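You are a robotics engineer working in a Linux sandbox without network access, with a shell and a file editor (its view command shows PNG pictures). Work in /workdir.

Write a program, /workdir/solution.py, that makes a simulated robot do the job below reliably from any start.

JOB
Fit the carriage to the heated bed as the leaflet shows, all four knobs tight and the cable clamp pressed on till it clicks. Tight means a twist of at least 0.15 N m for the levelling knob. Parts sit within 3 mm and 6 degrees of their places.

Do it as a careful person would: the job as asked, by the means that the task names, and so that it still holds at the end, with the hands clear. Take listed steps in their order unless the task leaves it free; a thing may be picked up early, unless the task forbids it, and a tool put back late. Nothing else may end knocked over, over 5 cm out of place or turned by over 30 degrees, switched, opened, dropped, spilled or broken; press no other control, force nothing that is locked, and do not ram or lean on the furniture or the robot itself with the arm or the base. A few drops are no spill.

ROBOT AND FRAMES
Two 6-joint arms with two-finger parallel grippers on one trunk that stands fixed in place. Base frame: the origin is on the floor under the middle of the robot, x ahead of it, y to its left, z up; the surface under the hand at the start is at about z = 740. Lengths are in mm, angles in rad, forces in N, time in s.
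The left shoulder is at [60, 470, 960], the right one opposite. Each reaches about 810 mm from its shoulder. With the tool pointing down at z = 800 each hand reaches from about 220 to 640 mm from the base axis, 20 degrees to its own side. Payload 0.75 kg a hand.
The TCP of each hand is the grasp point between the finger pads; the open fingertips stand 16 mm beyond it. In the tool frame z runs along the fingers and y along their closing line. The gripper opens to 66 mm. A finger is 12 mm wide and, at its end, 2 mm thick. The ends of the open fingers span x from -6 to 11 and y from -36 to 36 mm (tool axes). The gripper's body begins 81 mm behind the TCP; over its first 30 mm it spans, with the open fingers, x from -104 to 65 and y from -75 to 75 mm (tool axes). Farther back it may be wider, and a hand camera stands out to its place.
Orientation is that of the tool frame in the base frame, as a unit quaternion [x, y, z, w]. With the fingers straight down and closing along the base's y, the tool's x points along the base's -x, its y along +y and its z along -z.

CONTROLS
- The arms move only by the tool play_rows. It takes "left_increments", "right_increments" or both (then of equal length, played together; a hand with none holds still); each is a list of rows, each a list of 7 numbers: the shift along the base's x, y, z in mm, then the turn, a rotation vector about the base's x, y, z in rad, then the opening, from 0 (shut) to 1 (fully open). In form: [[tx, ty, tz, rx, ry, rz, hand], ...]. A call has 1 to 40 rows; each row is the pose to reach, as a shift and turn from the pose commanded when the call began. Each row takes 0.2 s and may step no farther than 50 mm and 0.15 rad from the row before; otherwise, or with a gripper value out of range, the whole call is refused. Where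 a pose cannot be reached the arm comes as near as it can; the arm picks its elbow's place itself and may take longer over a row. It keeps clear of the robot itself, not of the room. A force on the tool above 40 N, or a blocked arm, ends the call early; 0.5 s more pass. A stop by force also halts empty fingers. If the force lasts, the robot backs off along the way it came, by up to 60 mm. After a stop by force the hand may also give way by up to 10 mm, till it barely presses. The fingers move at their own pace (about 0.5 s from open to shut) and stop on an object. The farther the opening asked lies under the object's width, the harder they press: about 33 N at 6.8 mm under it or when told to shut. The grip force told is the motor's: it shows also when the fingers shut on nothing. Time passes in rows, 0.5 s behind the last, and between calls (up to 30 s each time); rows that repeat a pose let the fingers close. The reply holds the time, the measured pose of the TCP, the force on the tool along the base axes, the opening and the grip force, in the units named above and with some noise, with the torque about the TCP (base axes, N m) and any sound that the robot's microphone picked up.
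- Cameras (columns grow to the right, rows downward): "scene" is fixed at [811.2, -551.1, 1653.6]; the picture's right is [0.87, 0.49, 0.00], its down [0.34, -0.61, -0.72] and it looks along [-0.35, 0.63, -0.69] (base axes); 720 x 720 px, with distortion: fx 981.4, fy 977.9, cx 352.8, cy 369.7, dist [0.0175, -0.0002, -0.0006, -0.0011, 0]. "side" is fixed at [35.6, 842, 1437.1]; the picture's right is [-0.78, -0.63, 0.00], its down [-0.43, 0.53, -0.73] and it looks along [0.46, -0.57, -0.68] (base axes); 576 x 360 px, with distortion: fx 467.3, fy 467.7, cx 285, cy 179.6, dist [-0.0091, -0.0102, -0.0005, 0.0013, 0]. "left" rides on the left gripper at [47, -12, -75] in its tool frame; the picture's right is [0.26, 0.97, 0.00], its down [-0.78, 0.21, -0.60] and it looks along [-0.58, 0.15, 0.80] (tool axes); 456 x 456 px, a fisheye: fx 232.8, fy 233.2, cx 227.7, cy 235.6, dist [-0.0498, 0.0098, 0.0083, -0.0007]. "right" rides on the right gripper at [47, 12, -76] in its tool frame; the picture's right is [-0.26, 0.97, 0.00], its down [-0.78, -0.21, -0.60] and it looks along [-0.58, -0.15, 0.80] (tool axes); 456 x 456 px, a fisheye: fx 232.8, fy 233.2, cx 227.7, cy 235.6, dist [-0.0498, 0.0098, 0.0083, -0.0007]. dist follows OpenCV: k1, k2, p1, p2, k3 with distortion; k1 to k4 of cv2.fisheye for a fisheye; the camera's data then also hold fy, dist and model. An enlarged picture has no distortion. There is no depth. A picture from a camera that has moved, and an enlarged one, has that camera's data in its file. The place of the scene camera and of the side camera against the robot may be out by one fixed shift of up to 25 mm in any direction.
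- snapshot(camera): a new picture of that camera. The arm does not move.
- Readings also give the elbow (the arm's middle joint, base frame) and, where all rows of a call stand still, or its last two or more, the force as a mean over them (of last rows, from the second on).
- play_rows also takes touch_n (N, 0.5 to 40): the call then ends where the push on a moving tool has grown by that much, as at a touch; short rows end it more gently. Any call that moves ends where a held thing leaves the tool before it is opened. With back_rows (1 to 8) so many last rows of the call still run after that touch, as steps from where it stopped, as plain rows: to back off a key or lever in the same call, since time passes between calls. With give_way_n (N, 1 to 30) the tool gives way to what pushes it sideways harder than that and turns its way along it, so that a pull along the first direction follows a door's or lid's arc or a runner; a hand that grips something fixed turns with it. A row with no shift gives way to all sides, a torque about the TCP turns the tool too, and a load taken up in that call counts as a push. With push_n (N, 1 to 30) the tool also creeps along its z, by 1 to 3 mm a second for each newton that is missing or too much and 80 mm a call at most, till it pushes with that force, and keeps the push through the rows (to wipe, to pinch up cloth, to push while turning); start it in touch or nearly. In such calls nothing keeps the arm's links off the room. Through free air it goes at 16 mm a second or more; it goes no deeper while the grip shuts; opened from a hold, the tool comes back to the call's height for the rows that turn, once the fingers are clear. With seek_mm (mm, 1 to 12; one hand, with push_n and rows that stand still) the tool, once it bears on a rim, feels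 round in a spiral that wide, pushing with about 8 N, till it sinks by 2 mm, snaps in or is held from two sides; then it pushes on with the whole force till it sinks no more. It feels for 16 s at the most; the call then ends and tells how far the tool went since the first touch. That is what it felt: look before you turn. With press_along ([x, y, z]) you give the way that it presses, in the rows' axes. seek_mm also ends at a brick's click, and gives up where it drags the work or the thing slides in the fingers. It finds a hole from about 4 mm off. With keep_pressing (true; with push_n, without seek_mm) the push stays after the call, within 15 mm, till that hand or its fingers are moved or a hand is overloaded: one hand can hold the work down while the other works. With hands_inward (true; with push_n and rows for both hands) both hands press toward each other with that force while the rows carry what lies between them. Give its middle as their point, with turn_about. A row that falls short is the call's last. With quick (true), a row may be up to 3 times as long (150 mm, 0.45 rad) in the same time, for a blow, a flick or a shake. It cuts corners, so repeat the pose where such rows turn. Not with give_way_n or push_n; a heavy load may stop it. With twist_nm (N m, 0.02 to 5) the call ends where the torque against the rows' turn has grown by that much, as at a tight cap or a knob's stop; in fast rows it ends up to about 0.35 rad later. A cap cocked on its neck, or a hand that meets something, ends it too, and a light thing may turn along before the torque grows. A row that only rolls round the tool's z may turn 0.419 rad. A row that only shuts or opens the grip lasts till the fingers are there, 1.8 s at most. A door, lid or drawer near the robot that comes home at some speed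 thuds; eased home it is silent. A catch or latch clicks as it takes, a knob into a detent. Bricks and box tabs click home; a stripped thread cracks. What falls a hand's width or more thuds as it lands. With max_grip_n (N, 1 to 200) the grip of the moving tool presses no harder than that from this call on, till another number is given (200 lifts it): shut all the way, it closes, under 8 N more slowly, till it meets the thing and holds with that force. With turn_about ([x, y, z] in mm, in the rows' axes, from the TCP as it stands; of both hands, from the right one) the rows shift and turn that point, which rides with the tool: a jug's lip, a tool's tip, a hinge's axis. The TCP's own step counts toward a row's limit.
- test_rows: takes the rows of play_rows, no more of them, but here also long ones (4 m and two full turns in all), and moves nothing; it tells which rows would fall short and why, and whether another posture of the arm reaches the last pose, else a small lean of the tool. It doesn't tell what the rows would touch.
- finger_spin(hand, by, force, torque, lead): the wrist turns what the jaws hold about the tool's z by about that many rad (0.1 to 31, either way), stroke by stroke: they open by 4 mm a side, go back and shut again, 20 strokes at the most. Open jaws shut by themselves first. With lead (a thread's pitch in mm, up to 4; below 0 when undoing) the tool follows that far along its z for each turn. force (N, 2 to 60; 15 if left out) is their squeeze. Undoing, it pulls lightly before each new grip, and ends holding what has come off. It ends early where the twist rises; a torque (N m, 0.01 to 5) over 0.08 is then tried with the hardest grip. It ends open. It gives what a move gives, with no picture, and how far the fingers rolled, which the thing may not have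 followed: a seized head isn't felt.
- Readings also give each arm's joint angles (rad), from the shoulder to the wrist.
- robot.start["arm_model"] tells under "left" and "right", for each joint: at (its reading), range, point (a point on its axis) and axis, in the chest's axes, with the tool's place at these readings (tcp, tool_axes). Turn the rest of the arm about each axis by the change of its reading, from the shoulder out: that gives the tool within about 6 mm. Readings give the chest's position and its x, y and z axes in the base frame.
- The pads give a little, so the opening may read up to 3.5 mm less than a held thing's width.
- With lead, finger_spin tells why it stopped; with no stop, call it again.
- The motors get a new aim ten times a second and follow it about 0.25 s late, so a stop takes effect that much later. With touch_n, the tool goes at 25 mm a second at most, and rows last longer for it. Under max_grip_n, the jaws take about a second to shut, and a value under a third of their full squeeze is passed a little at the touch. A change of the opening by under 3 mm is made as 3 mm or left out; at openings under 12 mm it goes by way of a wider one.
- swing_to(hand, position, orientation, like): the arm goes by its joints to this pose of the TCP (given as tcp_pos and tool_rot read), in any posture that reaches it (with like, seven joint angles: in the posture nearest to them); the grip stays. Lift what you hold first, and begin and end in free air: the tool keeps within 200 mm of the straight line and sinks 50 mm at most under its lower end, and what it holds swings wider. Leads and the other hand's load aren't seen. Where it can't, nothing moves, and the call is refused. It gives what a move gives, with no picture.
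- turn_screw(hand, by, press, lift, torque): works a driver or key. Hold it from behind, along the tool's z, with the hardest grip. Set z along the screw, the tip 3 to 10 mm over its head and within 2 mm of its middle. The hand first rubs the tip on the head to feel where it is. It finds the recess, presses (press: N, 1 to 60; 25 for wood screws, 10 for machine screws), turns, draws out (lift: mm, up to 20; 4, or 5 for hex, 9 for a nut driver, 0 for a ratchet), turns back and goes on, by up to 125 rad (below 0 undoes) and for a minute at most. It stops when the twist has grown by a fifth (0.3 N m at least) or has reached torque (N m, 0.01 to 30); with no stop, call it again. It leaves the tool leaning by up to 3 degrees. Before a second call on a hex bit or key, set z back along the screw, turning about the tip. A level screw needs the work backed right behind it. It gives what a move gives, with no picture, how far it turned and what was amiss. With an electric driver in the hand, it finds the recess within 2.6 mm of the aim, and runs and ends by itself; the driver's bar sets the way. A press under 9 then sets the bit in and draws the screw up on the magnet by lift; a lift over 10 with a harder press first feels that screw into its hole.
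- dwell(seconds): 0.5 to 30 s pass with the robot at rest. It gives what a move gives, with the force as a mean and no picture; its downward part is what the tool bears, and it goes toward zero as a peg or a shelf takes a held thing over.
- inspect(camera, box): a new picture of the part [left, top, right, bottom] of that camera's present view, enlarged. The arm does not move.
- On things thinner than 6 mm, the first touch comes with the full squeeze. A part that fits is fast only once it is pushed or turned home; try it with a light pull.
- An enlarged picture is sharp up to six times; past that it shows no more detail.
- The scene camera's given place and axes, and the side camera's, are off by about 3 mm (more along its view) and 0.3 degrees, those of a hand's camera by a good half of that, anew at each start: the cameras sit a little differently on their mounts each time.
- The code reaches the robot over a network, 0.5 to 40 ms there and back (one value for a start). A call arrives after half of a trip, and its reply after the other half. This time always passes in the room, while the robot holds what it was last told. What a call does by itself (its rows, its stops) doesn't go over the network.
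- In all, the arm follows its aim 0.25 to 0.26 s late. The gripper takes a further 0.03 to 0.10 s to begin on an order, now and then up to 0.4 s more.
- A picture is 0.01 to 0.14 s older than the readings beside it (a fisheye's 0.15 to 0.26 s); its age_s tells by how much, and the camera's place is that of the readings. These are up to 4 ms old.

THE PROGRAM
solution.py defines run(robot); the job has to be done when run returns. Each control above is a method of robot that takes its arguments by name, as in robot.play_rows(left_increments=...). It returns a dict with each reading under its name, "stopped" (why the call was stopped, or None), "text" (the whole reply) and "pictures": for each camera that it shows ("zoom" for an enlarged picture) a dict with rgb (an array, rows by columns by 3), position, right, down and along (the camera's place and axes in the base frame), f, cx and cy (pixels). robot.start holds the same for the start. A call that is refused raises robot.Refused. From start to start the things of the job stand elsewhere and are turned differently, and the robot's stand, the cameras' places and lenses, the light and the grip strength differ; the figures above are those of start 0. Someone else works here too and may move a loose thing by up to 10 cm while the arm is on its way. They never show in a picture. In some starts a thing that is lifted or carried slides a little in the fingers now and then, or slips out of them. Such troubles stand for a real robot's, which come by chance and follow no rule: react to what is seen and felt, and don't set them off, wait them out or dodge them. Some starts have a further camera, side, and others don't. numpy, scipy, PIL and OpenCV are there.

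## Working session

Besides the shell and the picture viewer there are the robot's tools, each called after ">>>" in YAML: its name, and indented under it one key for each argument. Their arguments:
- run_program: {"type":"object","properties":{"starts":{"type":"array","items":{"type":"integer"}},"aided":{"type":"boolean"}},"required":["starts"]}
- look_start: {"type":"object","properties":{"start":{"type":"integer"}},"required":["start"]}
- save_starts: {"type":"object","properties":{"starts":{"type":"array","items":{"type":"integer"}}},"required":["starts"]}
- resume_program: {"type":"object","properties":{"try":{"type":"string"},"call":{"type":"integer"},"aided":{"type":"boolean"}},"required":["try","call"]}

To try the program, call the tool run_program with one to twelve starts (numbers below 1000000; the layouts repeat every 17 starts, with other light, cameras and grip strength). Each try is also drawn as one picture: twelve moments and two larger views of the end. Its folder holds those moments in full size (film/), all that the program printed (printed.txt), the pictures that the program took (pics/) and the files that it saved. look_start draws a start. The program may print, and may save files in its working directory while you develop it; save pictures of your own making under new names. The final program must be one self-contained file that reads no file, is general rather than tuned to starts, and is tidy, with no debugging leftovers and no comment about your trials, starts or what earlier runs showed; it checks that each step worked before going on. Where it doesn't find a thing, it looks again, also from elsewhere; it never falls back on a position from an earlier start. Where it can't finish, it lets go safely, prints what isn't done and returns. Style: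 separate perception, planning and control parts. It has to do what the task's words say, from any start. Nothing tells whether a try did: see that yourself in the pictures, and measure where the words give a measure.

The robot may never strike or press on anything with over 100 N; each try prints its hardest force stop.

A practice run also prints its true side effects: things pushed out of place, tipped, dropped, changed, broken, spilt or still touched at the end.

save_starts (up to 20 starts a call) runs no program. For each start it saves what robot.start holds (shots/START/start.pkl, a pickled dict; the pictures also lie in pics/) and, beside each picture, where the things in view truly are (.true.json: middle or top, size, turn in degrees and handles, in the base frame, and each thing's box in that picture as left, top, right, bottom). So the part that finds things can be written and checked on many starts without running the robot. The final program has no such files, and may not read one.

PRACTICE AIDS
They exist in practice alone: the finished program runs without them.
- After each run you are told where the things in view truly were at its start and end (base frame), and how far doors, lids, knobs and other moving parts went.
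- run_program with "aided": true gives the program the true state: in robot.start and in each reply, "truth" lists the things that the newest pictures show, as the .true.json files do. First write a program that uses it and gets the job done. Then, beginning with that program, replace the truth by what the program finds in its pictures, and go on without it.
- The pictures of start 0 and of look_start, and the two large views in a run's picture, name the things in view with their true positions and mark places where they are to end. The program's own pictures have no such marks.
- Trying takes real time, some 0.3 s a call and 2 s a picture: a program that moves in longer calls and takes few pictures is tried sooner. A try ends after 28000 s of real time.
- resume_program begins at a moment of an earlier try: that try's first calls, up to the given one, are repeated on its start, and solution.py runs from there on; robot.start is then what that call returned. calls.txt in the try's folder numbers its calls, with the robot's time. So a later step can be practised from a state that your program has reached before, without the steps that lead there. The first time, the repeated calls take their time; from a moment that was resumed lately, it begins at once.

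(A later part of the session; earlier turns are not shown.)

View /workdir/v/a.png

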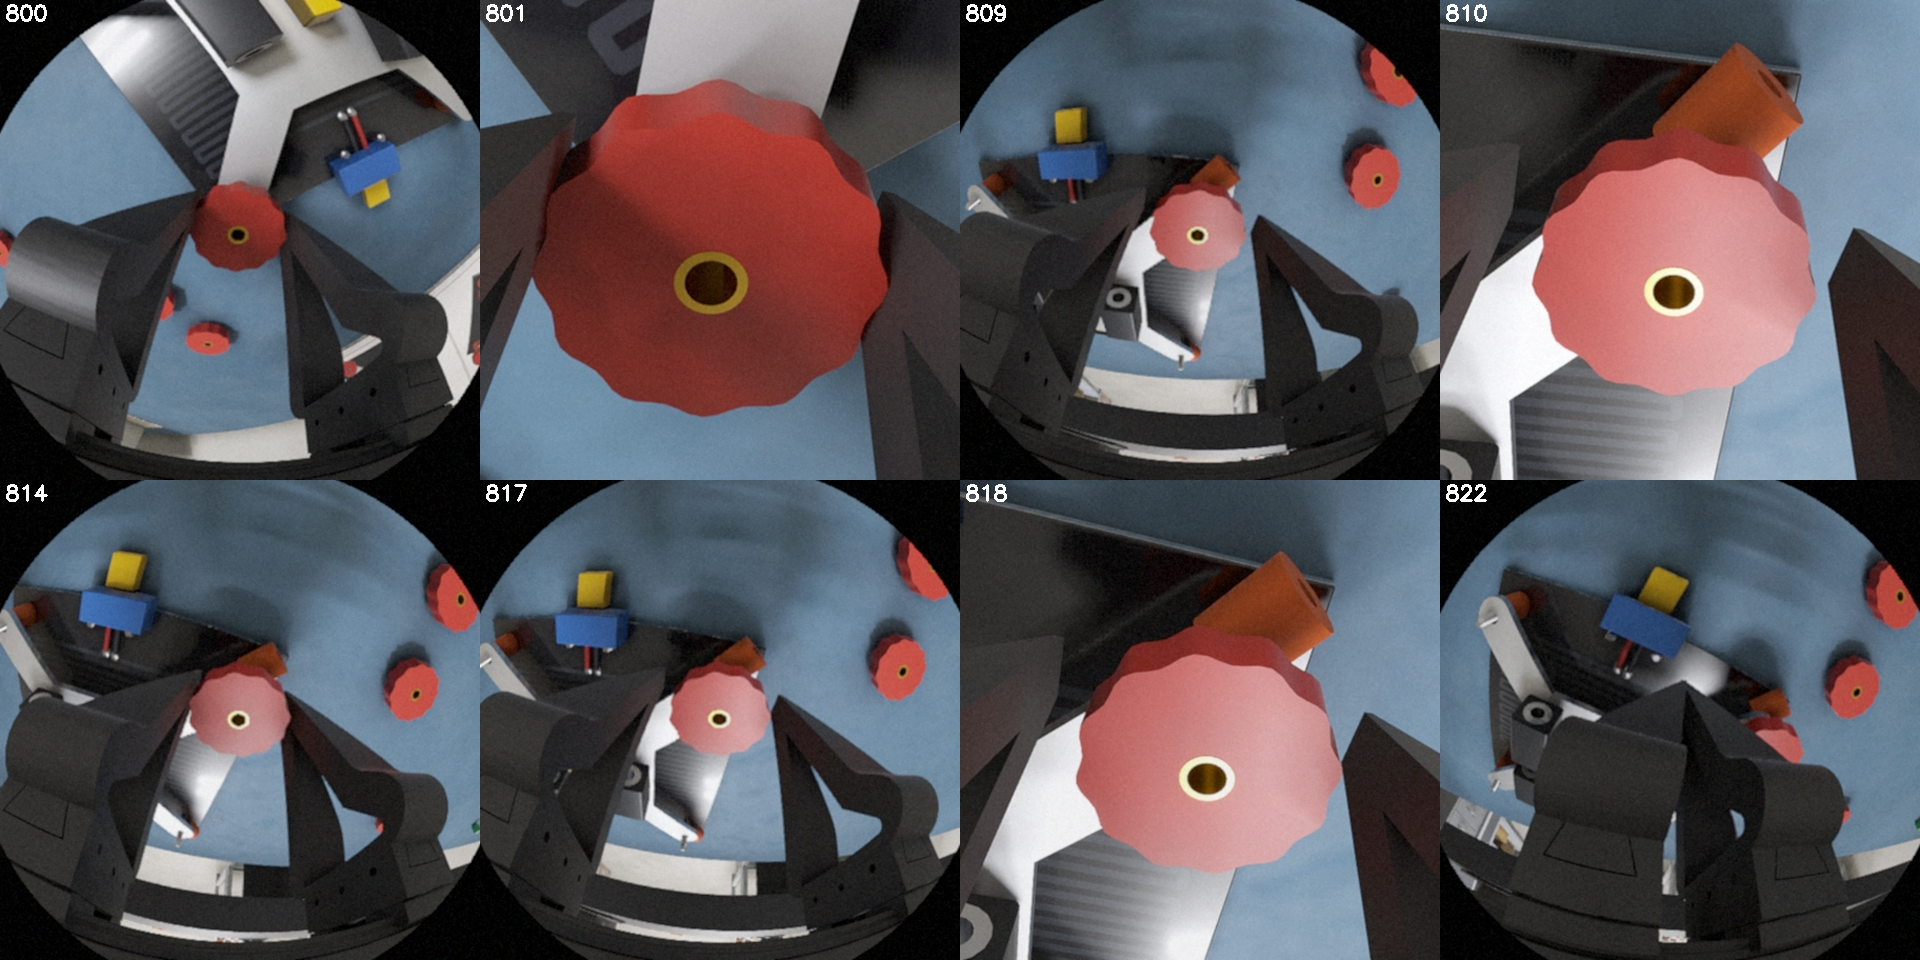

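```bash
cd /workdir && ls && wc -l src/* dev/*.py && cat src/10_geometry.py src/20_vision.py
```

```text
build.sh
dev
m.py
pics
runs
shots
solution.py
src
start0
v
   123 src/10_geometry.py
   328 src/20_vision.py
   116 src/30_finding.py
   122 src/40_kinematics.py
   136 src/60_arm.py
    94 dev/base.py
    16 dev/e1.py
    94 dev/e10.py
    20 dev/e11.py
    25 dev/e12.py
   110 dev/e13.py
    12 dev/e2.py
    23 dev/e3.py
    22 dev/e4.py
    19 dev/e5.py
    85 dev/e6.py
    19 dev/e7.py
    16 dev/e8.py
    18 dev/e9.py
    82 dev/fit.py
    66 dev/fit2.py
    41 dev/hooks_rec.py
    41 dev/hooks_vis.py
     5 dev/load.py
    22 dev/plot.py
     6 dev/rect.py
    12 dev/t1.py
    10 dev/t10.py
    23 dev/t11.py
    14 dev/t12.py
    14 dev/t13.py
    31 dev/t14.py
    13 dev/t15.py
    16 dev/t16.py
    13 dev/t17.py
    12 dev/t18.py
    12 dev/t19.py
    34 dev/t2.py
     5 dev/t20.py
     8 dev/t21.py
    12 dev/t22.py
    24 dev/t23.py
    23 dev/t24.py
    11 dev/t25.py
    13 dev/t26.py
     6 dev/t27.py
     7 dev/t3.py
    25 dev/t4.py
    19 dev/t5.py
    11 dev/t6.py
    21 dev/t7.py
    18 dev/t8.py
    12 dev/t9.py
    16 dev/x_common.py
  2096 total
"""Fit the carriage to the heated bed, in the leaflet's order.

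The left hand builds: cable clamp, four spacers, carriage, four knobs. What it
cannot take from straight above is first brought nearer, by either hand. Every
part is set down by sight: the hand's camera measures the bed and the held part
in the same picture. Lengths are in mm, angles in rad, poses are 4 x 4 matrices.
"""
from collections import namedtuple

import cv2
import numpy as np
from scipy.optimize import least_squares
from scipy.spatial import ConvexHull
from scipy.spatial.transform import Rotation

# =============================================================================
# Geometry
# =============================================================================

TABLE = 740.0
UP = np.array([0.0, 0.0, 1.0])
TOOL_DOWN = np.diag([-1.0, 1.0, -1.0])
FINGERTIP = 16.0
FULL_OPENING = 66.0

# The parts' own frames have their origin in the middle of the underside. On the
# bed, y points at the cable; the carriage goes on with its axes along the bed's.
BED_HALF, BED_TOP = 90.0, 3.0
STUD_TIP, STUD_RADIUS = 36.0, 2.5
STUDS = [np.array([72.0 * x, 72.0 * y, 0.0]) for x, y in ((1, 1), (-1, -1), (-1, 1), (1, -1))]
PIN_TIP = 11.0
CLAMP_SITE = np.array([0.0, 78.0, BED_TOP])
CLAMP_SIZE = np.array([36.0, 16.0, 14.0])
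SPACER_RADIUS, SPACER_HEIGHT = 8.0, 18.0
KNOB_RADIUS, KNOB_HUB, KNOB_HEIGHT = 18.5, 5.0, 14.0
PLATE = 4.0
HANDLE_SIZE = np.array([10.0, 26.0, 24.0])
BEARINGS = [(-31.0, 22.0), (-31.0, -22.0), (31.0, 0.0)]
BEARING_SIZE = np.array([20.0, 32.0, 25.0])
CARRIAGE_SEAT = BED_TOP + SPACER_HEIGHT
KNOB_SEAT = CARRIAGE_SEAT + PLATE


def rotation(vector):
    return cv2.Rodrigues(np.asarray(vector, float))[0]


def rotation_vector(matrix):
    return Rotation.from_matrix(matrix).as_rotvec()


def about_z(angle):
    return rotation(angle * UP)


def pose(position=(0, 0, 0), axes=np.eye(3)):
    result = np.eye(4)
    result[:3, :3], result[:3, 3] = axes, position
    return result


def inverse(frame):
    return pose(-frame[:3, :3].T @ frame[:3, 3], frame[:3, :3].T)


def apply(frame, points):
    return np.asarray(points, float) @ frame[:3, :3].T + frame[:3, 3]


def shifted(frame, shift):
    return pose(frame[:3, 3] + shift, frame[:3, :3])


def difference(to, start):
    """Shift and rotation vector, in the parent's axes, from one pose to another."""
    return np.r_[to[:3, 3] - start[:3, 3], rotation_vector(to[:3, :3] @ start[:3, :3].T)]


def moved(frame, step):
    return pose(frame[:3, 3] + step[:3], rotation(step[3:]) @ frame[:3, :3])


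def yaw_of(frame):
    return np.arctan2(frame[1, 0], frame[0, 0])


def lean_of(frame):
    return np.arccos(np.clip(frame[2, 2], -1, 1))


def standing(xy, yaw=0.0):
    return pose([xy[0], xy[1], TABLE], about_z(yaw))


def hand(position, yaw=0.0, tilt=0.0):
    """A tool pose. At yaw 0 the camera is on the robot's side, and tilt swings the fingers away from it."""
    return pose(position, about_z(yaw) @ rotation([0, -tilt, 0]) @ TOOL_DOWN)


def wrapped(angle, period=2 * np.pi):
    return (angle + period / 2) % period - period / 2


def length(vector):
    return np.linalg.norm(vector, axis=-1)


def box_corners(low, high):
    return np.array([[x, y, z] for x in (low[0], high[0]) for y in (low[1], high[1]) for z in (low[2], high[2])], float)


def ring(radius, z, count=12):
    angles = np.arange(count) * 2 * np.pi / count
    return np.c_[radius * np.cos(angles), radius * np.sin(angles), np.full(count, z)]


def finger_hulls(opening):
    """The two fingers as convex bodies in the tool frame, with a small margin."""
    cuts = ((FINGERTIP, (-7, 12), (-0.5, 5)), (-30, (-8, 25), (-0.5, 30)), (-70, (-10, 26), (0, 36)))
    return [np.array([[x, side * (opening / 2 + y), z] for z, xs, ys in cuts for x in xs for y in ys])
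            for side in (1, -1)]


# =============================================================================
# Perception: pictures
# =============================================================================

def shadow(hull):
    """Planes of the cone that a convex body hides from an eye at the origin."""
    planes = ConvexHull(np.vstack([hull, np.zeros(3)])).equations
    return planes[np.abs(planes[:, 3]) < 1e-6, :3]


def unhidden(points, shadows):
    free = np.ones(len(points), bool)
    for planes in shadows:
        if len(planes):
            free &= (points @ planes.T).max(1) > 0
    return free


def camera_pose(picture):
    axes = np.array([picture["right"], picture["down"], picture["along"]], float).T
    return pose(picture["position"], Rotation.from_matrix(axes).as_matrix())


class View:
    """A picture, its lens, the camera's pose, and the bodies (camera frame) that block its sight."""

    def __init__(self, picture, where, blockers=()):
        self.pose = where
        self.rgb = cv2.GaussianBlur(np.asarray(picture["rgb"], np.float32), (0, 0), 0.6)
        self.size = np.array(self.rgb.shape[1::-1])
        self.focal = np.array([picture["f"], picture.get("fy", picture["f"])], float)
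        self.centre = np.array([picture["cx"], picture["cy"]], float) - 0.5
        self.fisheye = picture.get("model") == "fisheye"
        self.dist = np.array(picture.get("dist", np.zeros(5)), float)
        self.shadows = [shadow(hull) for hull in blockers]

    def _fisheye_gain(self, angle):
        return np.polyval(np.r_[self.dist[3::-1], 1.0], angle ** 2)

    def pixels(self, points):
        """Pixels of points given in the camera frame."""
        across, depth = points[..., :2], points[..., 2:]
        if self.fisheye:
            radius = length(across)[..., None] + 1e-9
            angle = np.arctan2(radius, depth)
            flat = across / radius * angle * self._fisheye_gain(angle)
        else:
            flat = across / np.maximum(depth, 1e-3)
            square = (flat ** 2).sum(-1, keepdims=True)
            skew = self.dist[3:1:-1]
            flat = flat * (1 + square * (self.dist[0] + square * self.dist[1])
                           + 2 * (flat @ skew)[..., None]) + square * skew
        return flat * self.focal + self.centre

    def project(self, points):
        return self.pixels(apply(inverse(self.pose), points))

    def rays(self, pixels):
        """Unit directions of pixels, in the camera frame."""
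        flat = (np.asarray(pixels, float) - self.centre) / self.focal
        if self.fisheye:
            angle = radius = length(flat)[..., None] + 1e-9
            for _ in range(6):
                angle = radius / self._fisheye_gain(angle)
            return np.concatenate([flat / radius * np.sin(angle), np.cos(angle)], -1)
        rays = np.concatenate([flat, np.ones_like(flat[..., :1])], -1)
        for _ in range(3):
            rays[..., :2] -= (self.pixels(rays) - pixels) / self.focal
        return rays / length(rays)[..., None]

    def on_level(self, pixels, z):
        rays = self.rays(pixels) @ self.pose[:3, :3].T
        return self.pose[:3, 3] + rays * (z - self.pose[2, 3]) / np.minimum(rays[..., 2:], -1e-3)

    def shows(self, points):
        """Which points of the camera frame lie in the picture and are not blocked."""
        pixels = self.pixels(points)
        inside = (points[:, 2] > 5) & (pixels > 3).all(1) & (pixels < self.size - 4).all(1)
        inside &= points[:, 2] > 0.5 * length(points)
        return inside & unhidden(points, self.shadows)

    def sees(self, points):
        return self.shows(apply(inverse(self.pose), np.atleast_2d(points)))

    def colours(self, pixels):
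        pixels = np.asarray(pixels, np.float32)
        return cv2.remap(self.rgb, pixels[..., 0], pixels[..., 1], cv2.INTER_LINEAR, borderMode=cv2.BORDER_REPLICATE)

    def from_above(self, middle, half, cell):
        """The level through `middle` as a map (columns along x, rows along y), and what of it is in sight."""
        axis = np.arange(-half, half + cell / 2, cell)
        x, y = np.meshgrid(axis, axis)
        points = np.dstack([x, y, np.zeros_like(x)]) + middle
        return self.colours(self.project(points)), self.sees(points.reshape(-1, 3)).reshape(x.shape)


# =============================================================================
# Perception: the parts' edges, and poses fitted to them
# =============================================================================

# An edge's look: the mix of red, green and blue that rises across it, by how
# much at least, how sharply it is placed (mm), and how far (mm) it can be
# sought before the next one like it would be met.
Look = namedtuple("Look", "red green blue contrast blur reach", defaults=(99.0,))
BED_RIM = Look(-0.7, 0, 1, 10, 0.12)
BED_FOOT = BED_RIM._replace(blur=0.6)
LABEL = Look(0.5, 0.5, 0, 25, 0.08)
TRACE = Look(0.33, 0.33, 0.33, 2.5, 0.1, 2.0)
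WARM = Look(0.7, 0, -0.7, 14, 0.08)
LIT_TOP = Look(0.5, 0.5, 0, 6, 0.1)
BORE = Look(0.5, 0.5, 0, 10, 0.1, 2.5)
BLUE = Look(-0.5, -0.5, 1, 7, 0.15)
BLUE_TOP = Look(0, 0.5, 0.5, 6, 0.3)
METAL = Look(1, 0, -0.2, 12, 0.1)

POINT, TANGENT, SIDE, MIX = slice(0, 3), slice(3, 6), slice(6, 9), slice(9, 12)
CONTRAST, BLUR, REACH = 12, 13, 14


def line(start, end, side, look, step=2.0):
    """Samples of a straight edge; the look's mix is higher towards `side`."""
    start, end = np.array(start, float), np.array(end, float)
    span = length(end - start)
    count = max(1, int(span / step))
    points = start + (end - start) * (np.arange(count)[:, None] + 0.5) / count
    return np.hstack([points, np.tile(np.r_[(end - start) / span, side, look], (count, 1))])


def arc(middle, radius, outward, look, count, towards=0.0, half=np.pi):
    """Samples of a level arc; `radius` may be a function of the angle."""
    def at(angles):
        size = radius(angles) if callable(radius) else np.full(len(angles), radius)
        return np.c_[size * np.cos(angles), size * np.sin(angles), 0 * angles] + middle

    angles = towards + half * ((np.arange(count) + 0.5) * 2 / count - 1)
    tangents = at(angles + 1e-3) - at(angles - 1e-3)
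    tangents /= length(tangents)[:, None]
    return np.hstack([at(angles), tangents, outward * np.cross(tangents, UP), np.tile(look, (count, 1))])


def without_hidden(edges, eye, bodies):
    return edges[unhidden(edges[:, POINT] - eye, [shadow(body - eye) for body in bodies])]


def drum_edges(eye, radius, low, high, count):
    """A warm-coloured upright drum, as seen from `eye`."""
    bearing = np.arctan2(eye[1], eye[0])
    size = radius(np.linspace(0, 1, 30)).max() if callable(radius) else radius
    front = np.arccos(min(1.0, size / max(length(eye[:2]), 1e-6)))
    edges = [arc(high * UP, radius, -1, WARM, count, bearing + np.pi, np.pi - front)]
    if front > 0.3:
        edges.append(arc(high * UP, radius, -1, LIT_TOP, count // 2, bearing, front))
        edges.append(arc(low * UP, radius, -1, WARM, count // 2, bearing, front))
        for angle in () if callable(radius) else (bearing - front, bearing + front):
            out = about_z(angle)[:, 0]
            edges.append(line(size * out + low * UP, size * out + high * UP, -out, WARM, 1.5))
    return edges


def spacer_edges(eye):
    bore = arc(SPACER_HEIGHT * UP, 2.8, 1, BORE, 16)
    return np.vstack(drum_edges(eye, SPACER_RADIUS, 0, SPACER_HEIGHT, 32) + [bore])


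def knob_rim(angles):
    return KNOB_RADIUS + 0.6 * np.cos(12 * angles)


def knob_edges(eye):
    bore = arc(KNOB_HEIGHT * UP, 2.8, 1, BORE, 20)
    return np.vstack(drum_edges(eye, knob_rim, KNOB_HUB, KNOB_HEIGHT, 96) + [bore])


def block_edges(eye, size, low, outline, top_look, inset):
    """An upright block whose upper edges are rounded so that they seem `inset` further in."""
    edges = []
    for axis in (0, 1):
        for sign in (1, -1):
            out, along = sign * np.eye(3)[axis], np.eye(3)[1 - axis]
            face, half = out * size[axis] / 2, along * (size[1 - axis] / 2 - 1.5)
            shown = eye @ out > size[axis] / 2
            top = face + size[2] * UP - inset * (out + UP)
            edges.append(line(top - half, top + half, -out, top_look if shown else outline, 1.2))
            if not shown:
                continue
            if low is not None:
                edges.append(line(face - half + low * UP, face + half + low * UP, UP, outline, 1.2))
            for end in (along, -along):
                if eye @ end < size[1 - axis] / 2:
                    corner = face + end * size[1 - axis] / 2
                    edges.append(line(corner + (size[2] - 13) * UP, corner + (size[2] - 2) * UP, -end, outline, 1.2))
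    return np.vstack(edges)


def clamp_edges(eye):
    edges = block_edges(eye, CLAMP_SIZE, 0.0, BLUE, BLUE_TOP, 0.18)
    tunnel = (np.abs(edges[:, 0]) < 7) & (edges[:, 2] < 0.5)
    return edges[~tunnel]


def carriage_blocks(margin=1.0):
    sizes = [(BEARING_SIZE, xy) for xy in BEARINGS] + [(HANDLE_SIZE, (0, 0))]
    return [box_corners([*(xy - size[:2] / 2 - margin), PLATE], [*(xy + size[:2] / 2 + margin), size[2] + margin])
            for size, xy in sizes]


def carriage_edges(eye):
    edges = []
    for quarter in range(4):
        turn = about_z(quarter * np.pi / 2)
        along, across = turn @ [0.7071, 0.7071, 0], turn @ [-0.7071, 0.7071, 0]
        hole = turn @ STUDS[0] + PLATE * UP
        edges.append(line(turn @ [44, -27, PLATE], turn @ [44, 27, PLATE], -turn[:, 0], METAL))
        edges += [line(hole + 11 * side - 48 * along, hole + 11 * side, -side, METAL) for side in (across, -across)]
        edges.append(arc(hole, 11.0, -1, METAL, 16, (quarter + 0.5) * np.pi / 2, np.pi / 2))
        edges.append(arc(hole, 3.0, 1, METAL._replace(reach=3.0), 12))
    return without_hidden(np.vstack(edges), eye, carriage_blocks())


def printed_edges():
    """The label and the heater track on the bed."""
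    edges = []
    for sign in (1, -1):
        x, y = 36.2 * sign, 9.1 * sign - 72.7
        edges.append(line([x, -80, BED_TOP], [x, -65.4, BED_TOP], [-sign, 0, 0], LABEL, 1.5))
        edges.append(line([-34, y, BED_TOP], [34, y, BED_TOP], [0, -sign, 0], LABEL))
    for row in range(22):
        bend = (-1) ** row
        y = 57.39 - 5.513 * row - 0.08 * bend
        edges += [line([-72, y + 1.41 * sign, BED_TOP], [72, y + 1.41 * sign, BED_TOP], [0, -sign, 0], TRACE, 9)
                  for sign in (1, -1)]
        if row < 21:
            edges.append(line([79.1 * bend, y, BED_TOP], [79.1 * bend, y - 5.5, BED_TOP], [-bend, 0, 0], TRACE, 2.5))
            edges.append(line([76.3 * bend, y - 1.5, BED_TOP], [76.3 * bend, y - 4, BED_TOP], [bend, 0, 0], TRACE))
    return np.vstack(edges)


PRINTED_EDGES = printed_edges()


def bed_edges(eye):
    edges = [PRINTED_EDGES]
    for quarter in range(4):
        turn = about_z(quarter * np.pi / 2)
        z, look = (0.0, BED_FOOT) if eye @ turn[:, 0] > BED_HALF else (BED_TOP, BED_RIM)
        edges.append(line(turn @ [BED_HALF, -87, z], turn @ [BED_HALF, 87, z], turn[:, 0], look, 2.5))
    return np.vstack(edges)


Match = namedtuple("Match", "view points pixels normals sigmas scales found firm")
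Fit = namedtuple("Fit", "pose share count spread")


def match_edges(view, edges, placed, reach):
    """Seek each edge sample across its own direction, up to `reach` mm from where `placed` puts it."""
    edges = edges[view.shows(apply(placed, edges[:, POINT])) & (edges[:, REACH] >= reach)]
    if not len(edges):
        return None
    points = apply(placed, edges[:, POINT])
    pixels = view.pixels(points)
    tangents = view.pixels(points + 0.1 * edges[:, TANGENT] @ placed[:3, :3].T) - pixels
    tangents /= length(tangents)[:, None] + 1e-12
    normals = tangents[:, ::-1] * [-1, 1]
    scales = 10 * ((view.pixels(points + 0.1 * edges[:, SIDE] @ placed[:3, :3].T) - pixels) * normals).sum(1)
    normals, scales = normals * np.sign(scales)[:, None], np.abs(scales)

    limits = np.clip(reach * scales, 1.5, 60)[:, None]
    steps = int(np.ceil(2 * limits.max())) + 4
    offsets = 0.5 * np.arange(-steps, steps + 1)
    scan = pixels[:, None] + offsets[:, None] * normals[:, None]
    colours = sum(view.colours(scan + aside * tangents[:, None]) for aside in (-1.2, 0, 1.2)) / 3
    profile = (colours * edges[:, None, MIX]).sum(-1)
    rise = profile[:, 4:] - profile[:, :-4]
    before, here, after, offsets = rise[:, :-2], rise[:, 1:-1], rise[:, 2:], offsets[3:-3]
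    peaks = (here > before) & (here >= after) & (np.abs(offsets) <= limits) & (here > edges[:, CONTRAST, None])
    best = np.where(peaks, here * (1 - 0.5 * np.abs(offsets) / limits), 0).argmax(1)
    pick = np.arange(len(best)), best
    fine = 0.25 * (before[pick] - after[pick]) / np.minimum(before[pick] - 2 * here[pick] + after[pick], -1e-6)
    pixels = pixels + (offsets[best] + np.clip(fine, -0.5, 0.5))[:, None] * normals
    keep = scales * np.minimum(edges[:, REACH], 10) > 1.8
    sigmas = np.hypot(0.15, edges[:, BLUR] * scales)
    return Match(view, edges[keep, POINT], pixels[keep], normals[keep], sigmas[keep], scales[keep],
                 peaks[pick][keep], edges[keep, REACH] > TRACE.reach)


def edge_errors(match, placed):
    """Errors of matched edges, and their slopes by shift and turn of the part, in units of their sigma."""
    arms = match.points @ placed[:3, :3].T
    points = arms + placed[:3, 3]
    pixels = match.view.pixels(points)
    slopes = np.stack([((match.view.pixels(points + 0.01 * axis) - pixels) * match.normals).sum(1) * 100
                       for axis in np.eye(3)], 1)
    errors = ((match.pixels - pixels) * match.normals).sum(1)
    return errors / match.sigmas, np.c_[slopes, np.cross(arms, slopes)] / match.sigmas[:, None]


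def fit_pose(views, model, guess, reaches, shift=5.0, lean=0.01, spin=0.1, start=None):
    """Fit an edge model to views from one camera pose.

    `shift`, `lean` and `spin` say how far the part may be from `guess`. The fit
    tells the share of the unmistakable edges that agree, the number of all that
    agree, and the covariance of the pose (camera axes).
    """
    camera = views[0].pose
    expected = inverse(camera) @ guess
    placed = expected if start is None else inverse(camera) @ start
    prior = np.zeros((6, 6))
    prior[:3, :3] = np.eye(3) / shift ** 2
    prior[3:, 3:] = expected[:3, :3] @ np.diag(np.array([lean, lean, spin]) ** -2.0) @ expected[:3, :3].T
    for reach in reaches:
        edges = model(inverse(placed)[:3, 3])
        matches = [m for m in (match_edges(view, edges, placed, reach) for view in views) if m is not None]
        if sum(m.found.sum() for m in matches) < 8:
            return Fit(guess, 0.0, 0.0, np.linalg.inv(prior))
        found = np.concatenate([m.found for m in matches])
        widths = reach * np.concatenate([m.scales / m.sigmas for m in matches])
        for step in range(1, 6):
            errors, slopes = map(np.concatenate, zip(*(edge_errors(m, placed) for m in matches)))
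            weights = found / (1 + (errors / np.maximum(2.5, widths * 0.6 ** step)) ** 2) ** 2
            # Neighbouring samples err alike, so each counts for a quarter.
            information = slopes.T @ (slopes * weights[:, None]) / 4 + prior
            pull = slopes.T @ (weights * errors) / 4 + prior @ difference(expected, placed)
            placed = moved(placed, np.linalg.solve(information, pull))
    firm = np.concatenate([m.firm for m in matches])
    agree = found & (np.abs(errors) < 3.5)
    return Fit(camera @ placed, (agree & firm).sum() / max(firm.sum(), 12), agree.sum(), np.linalg.inv(information))
```

```bash
cd /workdir && cat src/30_finding.py src/40_kinematics.py
```

```text
# =============================================================================
# Perception: finding things
# =============================================================================

# The part of the table that belongs to this job; another kit lies to its right.
AREA_LOW, AREA_HIGH = np.array([230.0, -225.0]), np.array([800.0, 720.0])

Colours = namedtuple("Colours", "yellow red orange blue table white")
Blob = namedtuple("Blob", "middle yaw long wide whole")


def colour_masks(rgb):
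    logs = np.log(cv2.GaussianBlur(rgb, (0, 0), 0.8) + 8)
    red, blue = logs[..., 0] - logs[..., 1], logs[..., 2] - logs[..., 1]
    lit, cool = rgb.max(-1) > 35, blue - red
    table = lit & (cool > 0.2) & (red < 0)
    usual = min(np.median(cool[table]), 0.55) if table.any() else 0.45
    bright = np.median(logs[..., 1][table]) if table.any() else 4.8
    warm = lit & (red > 0.3)
    return Colours(yellow=lit & (blue < -0.55) & (red < 0.3),
                   red=warm & (blue > -0.4 * red), orange=warm & (blue <= -0.4 * red),
                   blue=table & (cool > usual + 0.27), table=table,
                   white=(np.abs(cool) < 0.2) & (logs[..., 1] > bright + 0.25))


def blobs(view, mask, z):
    """The patches of a mask, laid onto level `z`, that lie in the job's area."""
    count, labels = cv2.connectedComponents(mask.astype(np.uint8))
    found = []
    for label in np.nonzero(np.bincount(labels.ravel(), minlength=count) >= 14)[0][1:]:
        patch = labels == label
        outline = max(cv2.findContours(patch.astype(np.uint8), cv2.RETR_EXTERNAL, cv2.CHAIN_APPROX_NONE)[0], key=len)
        points = view.on_level(outline[:, 0].astype(float), z)
        middle, sides, angle = cv2.minAreaRect(points[:, :2].astype(np.float32))
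        if (middle > AREA_LOW).all() and (middle < AREA_HIGH).all():
            yaw = np.radians(angle) + (sides[1] > sides[0]) * np.pi / 2
            whole = view.sees(points + 0.15 * (points - [*middle, z])).all()
            found.append((Blob(np.array(middle), yaw, max(sides), min(sides), whole), patch))
    return found


def best_fit(fits):
    return max(fits, key=lambda fit: fit.count * fit.share, default=None)


def fit_bed(views, guess, doubt, lean):
    """The bed near `guess`. Its track repeats, so it only counts once the outline and label fit."""
    reaches = [reach for reach in (12, 8, 5, 3.5) if reach < 2 * doubt] + [2.5, 2.5, 1.5, 0.8]
    return fit_pose(views, bed_edges, guess, reaches, shift=doubt, lean=lean, spin=0.02 * doubt)


def find_bed(view, lean):
    """The bed, by its yellow label; `lean` is how far the camera may be tipped."""
    fits = []
    for label, _ in blobs(view, colour_masks(view.rgb).yellow, TABLE + BED_TOP):
        if 58 < label.long < 88 and 10 < label.wide < 28:
            for yaw in (label.yaw, label.yaw + np.pi):
                fit = fit_bed([view], standing(label.middle, yaw) @ pose([0, 72.7, 0]), 10, lean)
                fits.append(fit_bed([view], fit.pose, 5, lean))
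    best = best_fit(fits)
    return best if best and best.share > 0.6 and best.count > 120 else None


def bearings_show(view, carriage):
    """How much darker the carriage is where its bearings should be than where none should."""
    spots = np.array([[-32, 23], [-32, -23], [-32, 30], [-32, -30], [32, 0]])
    here, there = (view.colours(view.project(apply(carriage, np.c_[sign * spots, np.full(5, 15.0)]))[None])
                   for sign in (1, -1))
    return there.mean() - here.mean()


def find_carriage(view):
    """The carriage on the table, by its yellow handle."""
    fits = []
    for handle, _ in blobs(view, colour_masks(view.rgb).yellow, TABLE + HANDLE_SIZE[2] - 3):
        if 18 < handle.long < 48 and handle.wide > 7:
            for turn in np.radians(np.arange(-45, 45, 10)):
                fits.append(fit_pose([view], carriage_edges, standing(handle.middle, handle.yaw + turn),
                                     [9, 6, 4, 2, 1], shift=6, lean=0.01, spin=0.2))
    best = best_fit(fits)
    if not best or best.share < 0.5 or best.count < 100:
        return None
    choices = [best.pose @ pose(axes=about_z(quarter * np.pi / 2)) for quarter in range(4)]
    facing = max(choices, key=lambda choice: bearings_show(view, choice))
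    return fit_pose([view], carriage_edges, facing, [2, 1], shift=3)


Leaflet = namedtuple("Leaflet", "foot half")
LEAFLET_SLOPE = 1.96


def find_leaflet(views):
    """The leaflet's foot: the straight border between the table and the white card behind it."""
    points = []
    for view in views:
        rgb, seen = view.from_above([700, 200, TABLE], 400, 2.0)
        colours = colour_masks(rgb)
        table, white = colours.table & seen, colours.white & seen
        rows, columns = np.nonzero(table[:, :-7] & table[:, 2:-5] & white[:, 5:-2] & ~table[:, 7:] & ~white[:, 3:-4])
        points.append(np.c_[300 + 2.0 * (columns + 4), -200 + 2.0 * rows])
    points = np.vstack(points)
    points = points[(points[:, 0] > 540) & (points[:, 0] < AREA_HIGH[0])]
    best = points[:0]
    for yaw in np.radians(np.arange(-30, 31)):
        depths = points @ about_z(yaw)[:2, 0]
        for depth in np.unique(np.round(depths / 2) * 2):
            near = np.abs(depths - depth) < 3.5
            best = points[near] if near.sum() > len(best) else best
    if len(best) < 40 or np.ptp(best[:, 1]) < 100:
        return None
    slope, offset = np.polyfit(best[:, 1], best[:, 0], 1)
    low, high = np.percentile(best[:, 1], [1, 99])
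    middle = (low + high) / 2
    return Leaflet(standing([offset + slope * middle, middle], -np.arctan(slope)), max(420 - (high - low) / 2, 215))


# =============================================================================
# Planning: the arm's joints and their calibration
# =============================================================================

JOINTS = [0, 1, 3, 4, 5, 6]
LIMIT_MARGINS = np.array([0.1, 0.1, 0.4, 1.6, 0.1, 0.15])
LEVER = np.array([1.0, 1.0, 1.0, 200.0, 200.0, 200.0])


class Chain:
    """One arm's six joints, as the robot describes them."""

    def __init__(self, model, chest):
        axes = np.array(model["axis"])[JOINTS] @ chest[:3, :3].T
        self.axes = axes / length(axes)[:, None]
        self.points = apply(chest, np.array(model["point"])[JOINTS])
        self.home = np.array(model["at"])[JOINTS]
        self.limits = np.array(model["range"])[JOINTS]
        self.tool = chest @ pose(model["tcp"], Rotation.from_matrix(np.array(model["tool_axes"]).T).as_matrix())

    def links(self, joints):
        """How each link has moved from the described posture."""
        links = [np.eye(4)]
        for axis, point, angle in zip(self.axes, self.points, joints - self.home):
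            turn = rotation(axis * angle)
            links.append(links[-1] @ pose(point - turn @ point, turn))
        return np.array(links[1:])

    def forward(self, joints):
        return self.links(joints)[-1] @ self.tool

    def slopes(self, joints):
        """The tool's pose, and its shift and turn by each joint."""
        links = self.links(joints)
        tool = links[-1] @ self.tool
        axes = np.einsum("nij,nj->ni", links[:, :3, :3], self.axes)
        points = np.einsum("nij,nj->ni", links[:, :3, :3], self.points) + links[:, :3, 3]
        return tool, np.c_[np.cross(axes, tool[:3, 3] - points), axes].T

    def solve(self, target, joints):
        """The joints that come nearest to `target`, starting from `joints`."""
        for _ in range(25):
            tool, slopes = self.slopes(joints)
            error, slopes = difference(target, tool) * LEVER, slopes * LEVER[:, None]
            if np.abs(error).max() < 0.003:
                break
            step = np.linalg.solve(slopes.T @ slopes + 4 * np.eye(6), slopes.T @ error)
            joints = joints + step * min(1.0, 0.5 / np.abs(step).max())
        return joints

    def posture(self, target):
        """Joints for `target`, elbow up and well inside their limits, or None."""
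        shoulder = self.points[1]
        wrist = target[:3, 3] - target[:3, 2] * length(self.tool[:3, 3] - self.points[4]) - shoulder
        if length(wrist) > length(self.points[2] - shoulder) + length(self.points[4] - self.points[2]):
            return None
        seed = np.array([np.arctan2(wrist[1], wrist[0]) * self.axes[0, 2], 0.5, 1.2, 0.0, 1.2, 0.0])
        tool, slopes = self.slopes(seed)
        seed[5] = difference(target, tool)[3:] @ slopes[3:, 5]
        joints = self.solve(target, seed)
        joints[5] = wrapped(joints[5])
        inside = np.minimum(joints - self.limits[:, 0], self.limits[:, 1] - joints) > LIMIT_MARGINS
        return joints if inside.all() and length(difference(target, self.forward(joints)) * LEVER) < 0.1 else None


Sight = namedtuple("Sight", "joints placed spread")


def whitener(sight):
    """Weights for the error of a pose in the camera frame, allowing for the arm's own play."""
    swing = np.eye(6)
    swing[:3, 3:] = np.cross(np.eye(3), sight.placed[:3, 3]).T
    play = swing @ np.diag([0.5] * 3 + [0.0025] * 3) ** 2 @ swing.T
    return np.linalg.inv(np.linalg.cholesky(sight.spread + play))


class Calibration:
    """What the motors do not tell: the joints' zero errors and the camera's true seat."""

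    SPREADS = np.array([0.04] * 6 + [1.5] * 3 + [0.003] * 3)

    def __init__(self, chain, mount):
        self.chain, self.given_mount = chain, mount
        self.errors = np.zeros(12)

    @property
    def offsets(self):
        return self.errors[:6]

    @property
    def mount(self):
        return moved(self.given_mount, self.errors[6:])

    def tool(self, joints):
        return self.chain.forward(joints + self.offsets)

    def camera(self, joints):
        return self.tool(joints) @ self.mount

    def adjust(self, sights, bed, doubt):
        """Fit the errors to sights of the bed, which lies flat within `doubt` mm of `bed`.

        Returns the bed's pose and each sight's misfit in sigmas.
        """
        weights = [whitener(sight) for sight in sights]
        spreads = np.r_[self.SPREADS, doubt, doubt, 1.0, doubt / 200]

        def lying(values):
            return moved(standing(bed[:2, 3], yaw_of(bed)), np.r_[values[12:15], 0, 0, values[15]])

        def misfits(scaled):
            self.errors = (scaled * spreads)[:12]
            flat = lying(scaled * spreads)
            return np.array([weight @ difference(sight.placed, inverse(self.camera(sight.joints)) @ flat)
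                             for sight, weight in zip(sights, weights)])

        start = np.r_[self.errors, np.zeros(4)] / spreads
        best = least_squares(lambda scaled: np.r_[misfits(scaled).ravel(), scaled], start,
                             loss="soft_l1", f_scale=2.0).x
        return lying(best * spreads), length(misfits(best))
```

```bash
cd /workdir && cat src/60_arm.py dev/x_common.py dev/hooks_rec.py build.sh
```

```text
# =============================================================================
# Control: one arm
# =============================================================================

# A joint rests off its command by its sag, give or take its friction (rad).
SAG = np.array([0, -8, -13, 0, 0, 0]) * 1e-3
FRICTION = np.array([5, 20, 9, 7, 7, 7]) * 1e-3


class Trouble(Exception):
    """A step did not work; it may be tried again."""


class Arm:
    """An arm that is steered by where its tool truly is."""

    def __init__(self, robot, side):
        self.robot, self.side = robot, side
        start = robot.start
        chest = pose(start["chest position"], np.array(start["chest axes"], float).T)
        self.chain = Chain(start["arm_model"][side], chest)
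        self._read(start)
        self.aim = self.chain.forward(self.joints)
        self.opening = FULL_OPENING
        self.calibration = Calibration(self.chain, inverse(self.aim) @ camera_pose(start["pictures"][side]))

    # Readings

    def _read(self, reply):
        """Take in a reply; the tool's finer reading refines the rounded joint angles."""
        self.reply = reply
        self.width = reply[self.side + "_grip_width"]
        joints = np.array(reply[self.side + "_joint angles"])[JOINTS]
        told = pose(reply[self.side + "_tcp_pos"], Rotation.from_quat(reply[self.side + "_tool_rot"]).as_matrix())
        tool, slopes = self.chain.slopes(joints)
        sigmas = np.array([0.05] * 3 + [6e-4] * 3 + [3e-4] * 6)
        self.joints = joints + np.linalg.lstsq(np.vstack([slopes, np.eye(6)]) / sigmas[:, None],
                                               np.r_[difference(told, tool), np.zeros(6)] / sigmas, rcond=None)[0]

    @property
    def tool(self):
        return self.calibration.tool(self.joints)

    @property
    def lag(self):
        return self.chain.solve(self.aim, self.joints) - self.joints

    def posture(self, target):
        joints = self.chain.posture(target)
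        return None if joints is None else joints - self.calibration.offsets

    # Pictures

    def _view(self, picture, bodies):
        told = camera_pose(picture) @ inverse(self.calibration.given_mount)
        self.joints = self.chain.solve(told, self.joints)
        camera = self.calibration.camera(self.joints)
        fingers = [apply(self.tool, hull) for hull in finger_hulls(self.width)]
        return View(picture, camera, [apply(inverse(camera), hull) for hull in fingers + list(bodies)])

    def look(self, bodies=()):
        """The hand camera's whole view; `bodies` are known to stand in its way."""
        return self._view(self.robot.snapshot(camera=self.side)["pictures"][self.side], bodies)

    def look_closely(self, view, points, bodies=()):
        """An enlargement of the part of `view` that holds `points`."""
        pixels = np.clip(view.project(points), 0, view.size)
        half = np.clip(np.ptp(pixels, axis=0).max() / 2, 38, 150)
        middle = np.clip((pixels.min(0) + pixels.max(0)) / 2, half, view.size - half)
        box = [int(value) for value in np.r_[middle - half, middle + half]]
        return self._view(self.robot.inspect(camera=self.side, box=box)["pictures"]["zoom"], bodies)

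    # Motion

    def play(self, aims, **options):
        """Command poses, in the motors' own terms."""
        for first in range(0, len(aims), 40):
            rows = [[*map(float, difference(aim, self.aim)), float(self.opening / FULL_OPENING)]
                    for aim in aims[first:first + 40]]
            self._read(self.robot.play_rows(**{self.side + "_increments": rows}, **options))
            self.aim = aims[first:first + 40][-1]
            if self.reply["stopped"] or "out of reach" in self.reply["text"]:
                self.forget_aim()
                return False
        return True

    def forget_aim(self):
        """After a call that set its own aim, assume the usual lag."""
        self.aim = self.chain.forward(self.joints + SAG)

    def move(self, target, speed=150.0):
        """Go straight to `target` through free air, starting and stopping gently."""
        start, end = self.joints, self.posture(target)
        if end is None:
            raise Trouble("a place is out of reach")
        lag = self.lag
        way = np.clip((end - start) / 0.01, -1, 1)
        end_lag = lag + np.abs(way) * (SAG + 0.7 * FRICTION * np.sign(way) - lag)
        first, last = self.chain.forward(start), self.chain.forward(end)
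        turn = np.abs(end - start) @ [1, 0.4, 0.4, 1, 0.4, 1]
        count = int(1.6 * max(length(difference(last, first)[:3]) / (0.2 * speed), turn / 0.13)) + 2
        aims, joints = [], start
        for share in (1 - np.cos(np.linspace(0, np.pi, count + 1)[1:])) / 2:
            waypoint = self.chain.forward(start + share * (end - start))
            waypoint[:3, 3] = first[:3, 3] + share * (last[:3, 3] - first[:3, 3])
            joints = self.chain.solve(waypoint, joints)
            aims.append(self.chain.forward(joints + lag + np.sqrt(share) * (end_lag - lag)))
        if not self.play(aims + aims[-1:] * 2):
            raise Trouble("the arm was stopped on its way")
        self.aim = self.chain.forward(self.joints + np.clip(self.lag, SAG - 1.5 * FRICTION, SAG + 1.5 * FRICTION))

    def nudge(self, step, **options):
        """Shift and turn the aim by a small step, and let the arm come to rest."""
        step = np.r_[step, np.zeros(6 - len(step))]
        rows = int(max(length(step[:3]) / 2.5, length(step[3:]) / 0.05)) + 1
        aims = [moved(self.aim, step * (row + 1) / rows) for row in range(rows)]
        return self.play(aims + aims[-1:], **options)

    def settle(self, target, across=0.5, upright=1.0, turn=0.01, tries=30):
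        """Sink to `target` down a narrowing funnel, in steps small enough for the joints' friction."""
        for _ in range(tries):
            error = difference(target, self.tool)
            off, height, twist = length(error[:2]), -error[2], length(error[3:])
            if off < across and twist < turn and -upright - 1 < height < upright:
                return True
            step = 0.5 * error
            step[:2] *= off > 0.6 * across
            step[3:] *= twist > 0.6 * turn
            step[2] *= height < -upright - 1 or (height > upright and off < across + 0.25 * height)
            if not self.nudge(np.clip(step, -8, 8)):
                raise Trouble("the arm met something")
        return False

    def set_opening(self, opening, **options):
        self.opening = float(np.clip(opening, 0, FULL_OPENING))
        self.play([self.aim] * 3, **options)

def things(robot,name): return [truth_pose(t) for t in robot.truth if t['name']==name]
def calibrate(robot,arm):
    arm.move(hand([430,290,970]))
    v=arm.look(); f=find_bed(v,.08); sights=[Sight(arm.joints,inverse(v.pose)@f.pose,f.spread)]
    bed,mis=arm.calibration.adjust(sights,f.pose,30); c=bed[:3,3]
    for k,(d,yaw,tilt) in enumerate((([20,20,150],.9,0),([20,60,120],1.9,0),([-60,170,140],1.5,0),([70,0,110],0,0),([0,0,150],0,.5),([30,-70,110],-1.,0),([-60,-70,110],-2.2,0),([-110,-190,200],-2.3,0),([0,-200,180],-1.8,0.),([-60,-120,200],2.2,.0))):
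        T=hand(c+d,yaw,tilt)
        if arm.posture(T) is None: print('skip',d); continue
        arm.move(T); v=arm.look(); f=fit_bed([v],bed,10 if k<3 else 4,.05); f=fit_bed([v],f.pose,3,.05)
        print(k,'%.2f %d'%(f.share,f.count),difference(f.pose,bed)*[1,1,1,57,57,57],'miss',difference(arm.tool,T)[:3])
        if f.share>.6 and f.count>80:
            sights.append(Sight(arm.joints,inverse(v.pose)@f.pose,f.spread)); bed,mis=arm.calibration.adjust(sights,bed,30)
    print('misfit',mis,'errors',arm.calibration.errors*([1e3]*6+[1]*3+[1e3]*3),'bed err',difference(bed,things(robot,'heated bed')[0])*[1,1,1,57,57,57])
    robot.note('cal',errors=arm.calibration.errors.copy(),bed=bed)
    return bed


import pickle, time, traceback, sys, os
np.set_printoptions(precision=2,suppress=True,linewidth=200)
REPLAY=None
def _unpack(r):
    r=dict(r); r['pictures']={c:dict(p,rgb=cv2.imdecode(np.frombuffer(p['rgb'],np.uint8),1)) for c,p in r.get('pictures',{}).items()}; return r
class Rec:
    def __init__(s,robot):
        s.robot=robot; s.Refused=robot.Refused; s.log=[]; s.old=[]; s.n=-1
        if REPLAY:
            s.old=[x for x in pickle.load(open('/workdir/runs/%s/log.pkl'%REPLAY[0],'rb')) if x[0]!='note'][:REPLAY[1]+1]
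            s.start=_unpack(s.old.pop(0)[2])
        else: s.start=robot.start
        s.truth=s.start.get('truth'); s.keep('start',{},s.start)
    def keep(s,n,k,r):
        r=dict(r); r['pictures']={c:dict(p,rgb=cv2.imencode('.png',p['rgb'])[1].tobytes()) for c,p in r.get('pictures',{}).items()}
        s.log.append((n,k,r)); s.n+=1
    def __getattr__(s,n):
        def f(**k):
            if s.old:
                n0,k0,r=s.old.pop(0); r=_unpack(r)
                if n0!=n: raise RuntimeError('replay differs at %d: %s %s'%(s.n+1,n0,n))
                for a in k:
                    if 'increments' in a and abs(np.array(k[a][-1])-k0[a][-1]).max()>.02: print('replay drift at',s.n+1)
                if not s.old: print('--- live ---')
            else: r=getattr(s.robot,n)(**k)
            s.keep(n,k,r)
            if r.get('truth'): s.truth=r['truth']
            return r
        return f
    def note(s,name,**k): s.log.append(('note',name,k))
    def save(s): pickle.dump(s.log,open('log.pkl','wb'))
def truth_pose(t):
    P=pose(t['centre'],about_z(np.radians(t['yaw']))); P[2,3]=t['foot_top_z'][0]
    return P@pose([0,-13,0]) if t['name']=='heated bed' else P
def run(robot0):
    robot=Rec(robot0); t0=time.time(); out=sys.stdout; sys.stdout=open('trace.txt','w')
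    try: experiment(robot)
    except Exception: traceback.print_exc(file=out)
    finally: robot.save(); sys.stdout.close(); sys.stdout=out; print('calls',robot.n,'real %.0f s'%(time.time()-t0),'files',os.path.exists('/workdir/NOTES.md'))
#!/bin/sh
# build.sh            -> final solution;  build.sh a.py b.py -> with dev files appended
cd /workdir && cat src/*.py "$@" > solution.py && python3 -m py_compile solution.py && rm -rf __pycache__ && wc -l solution.py
```

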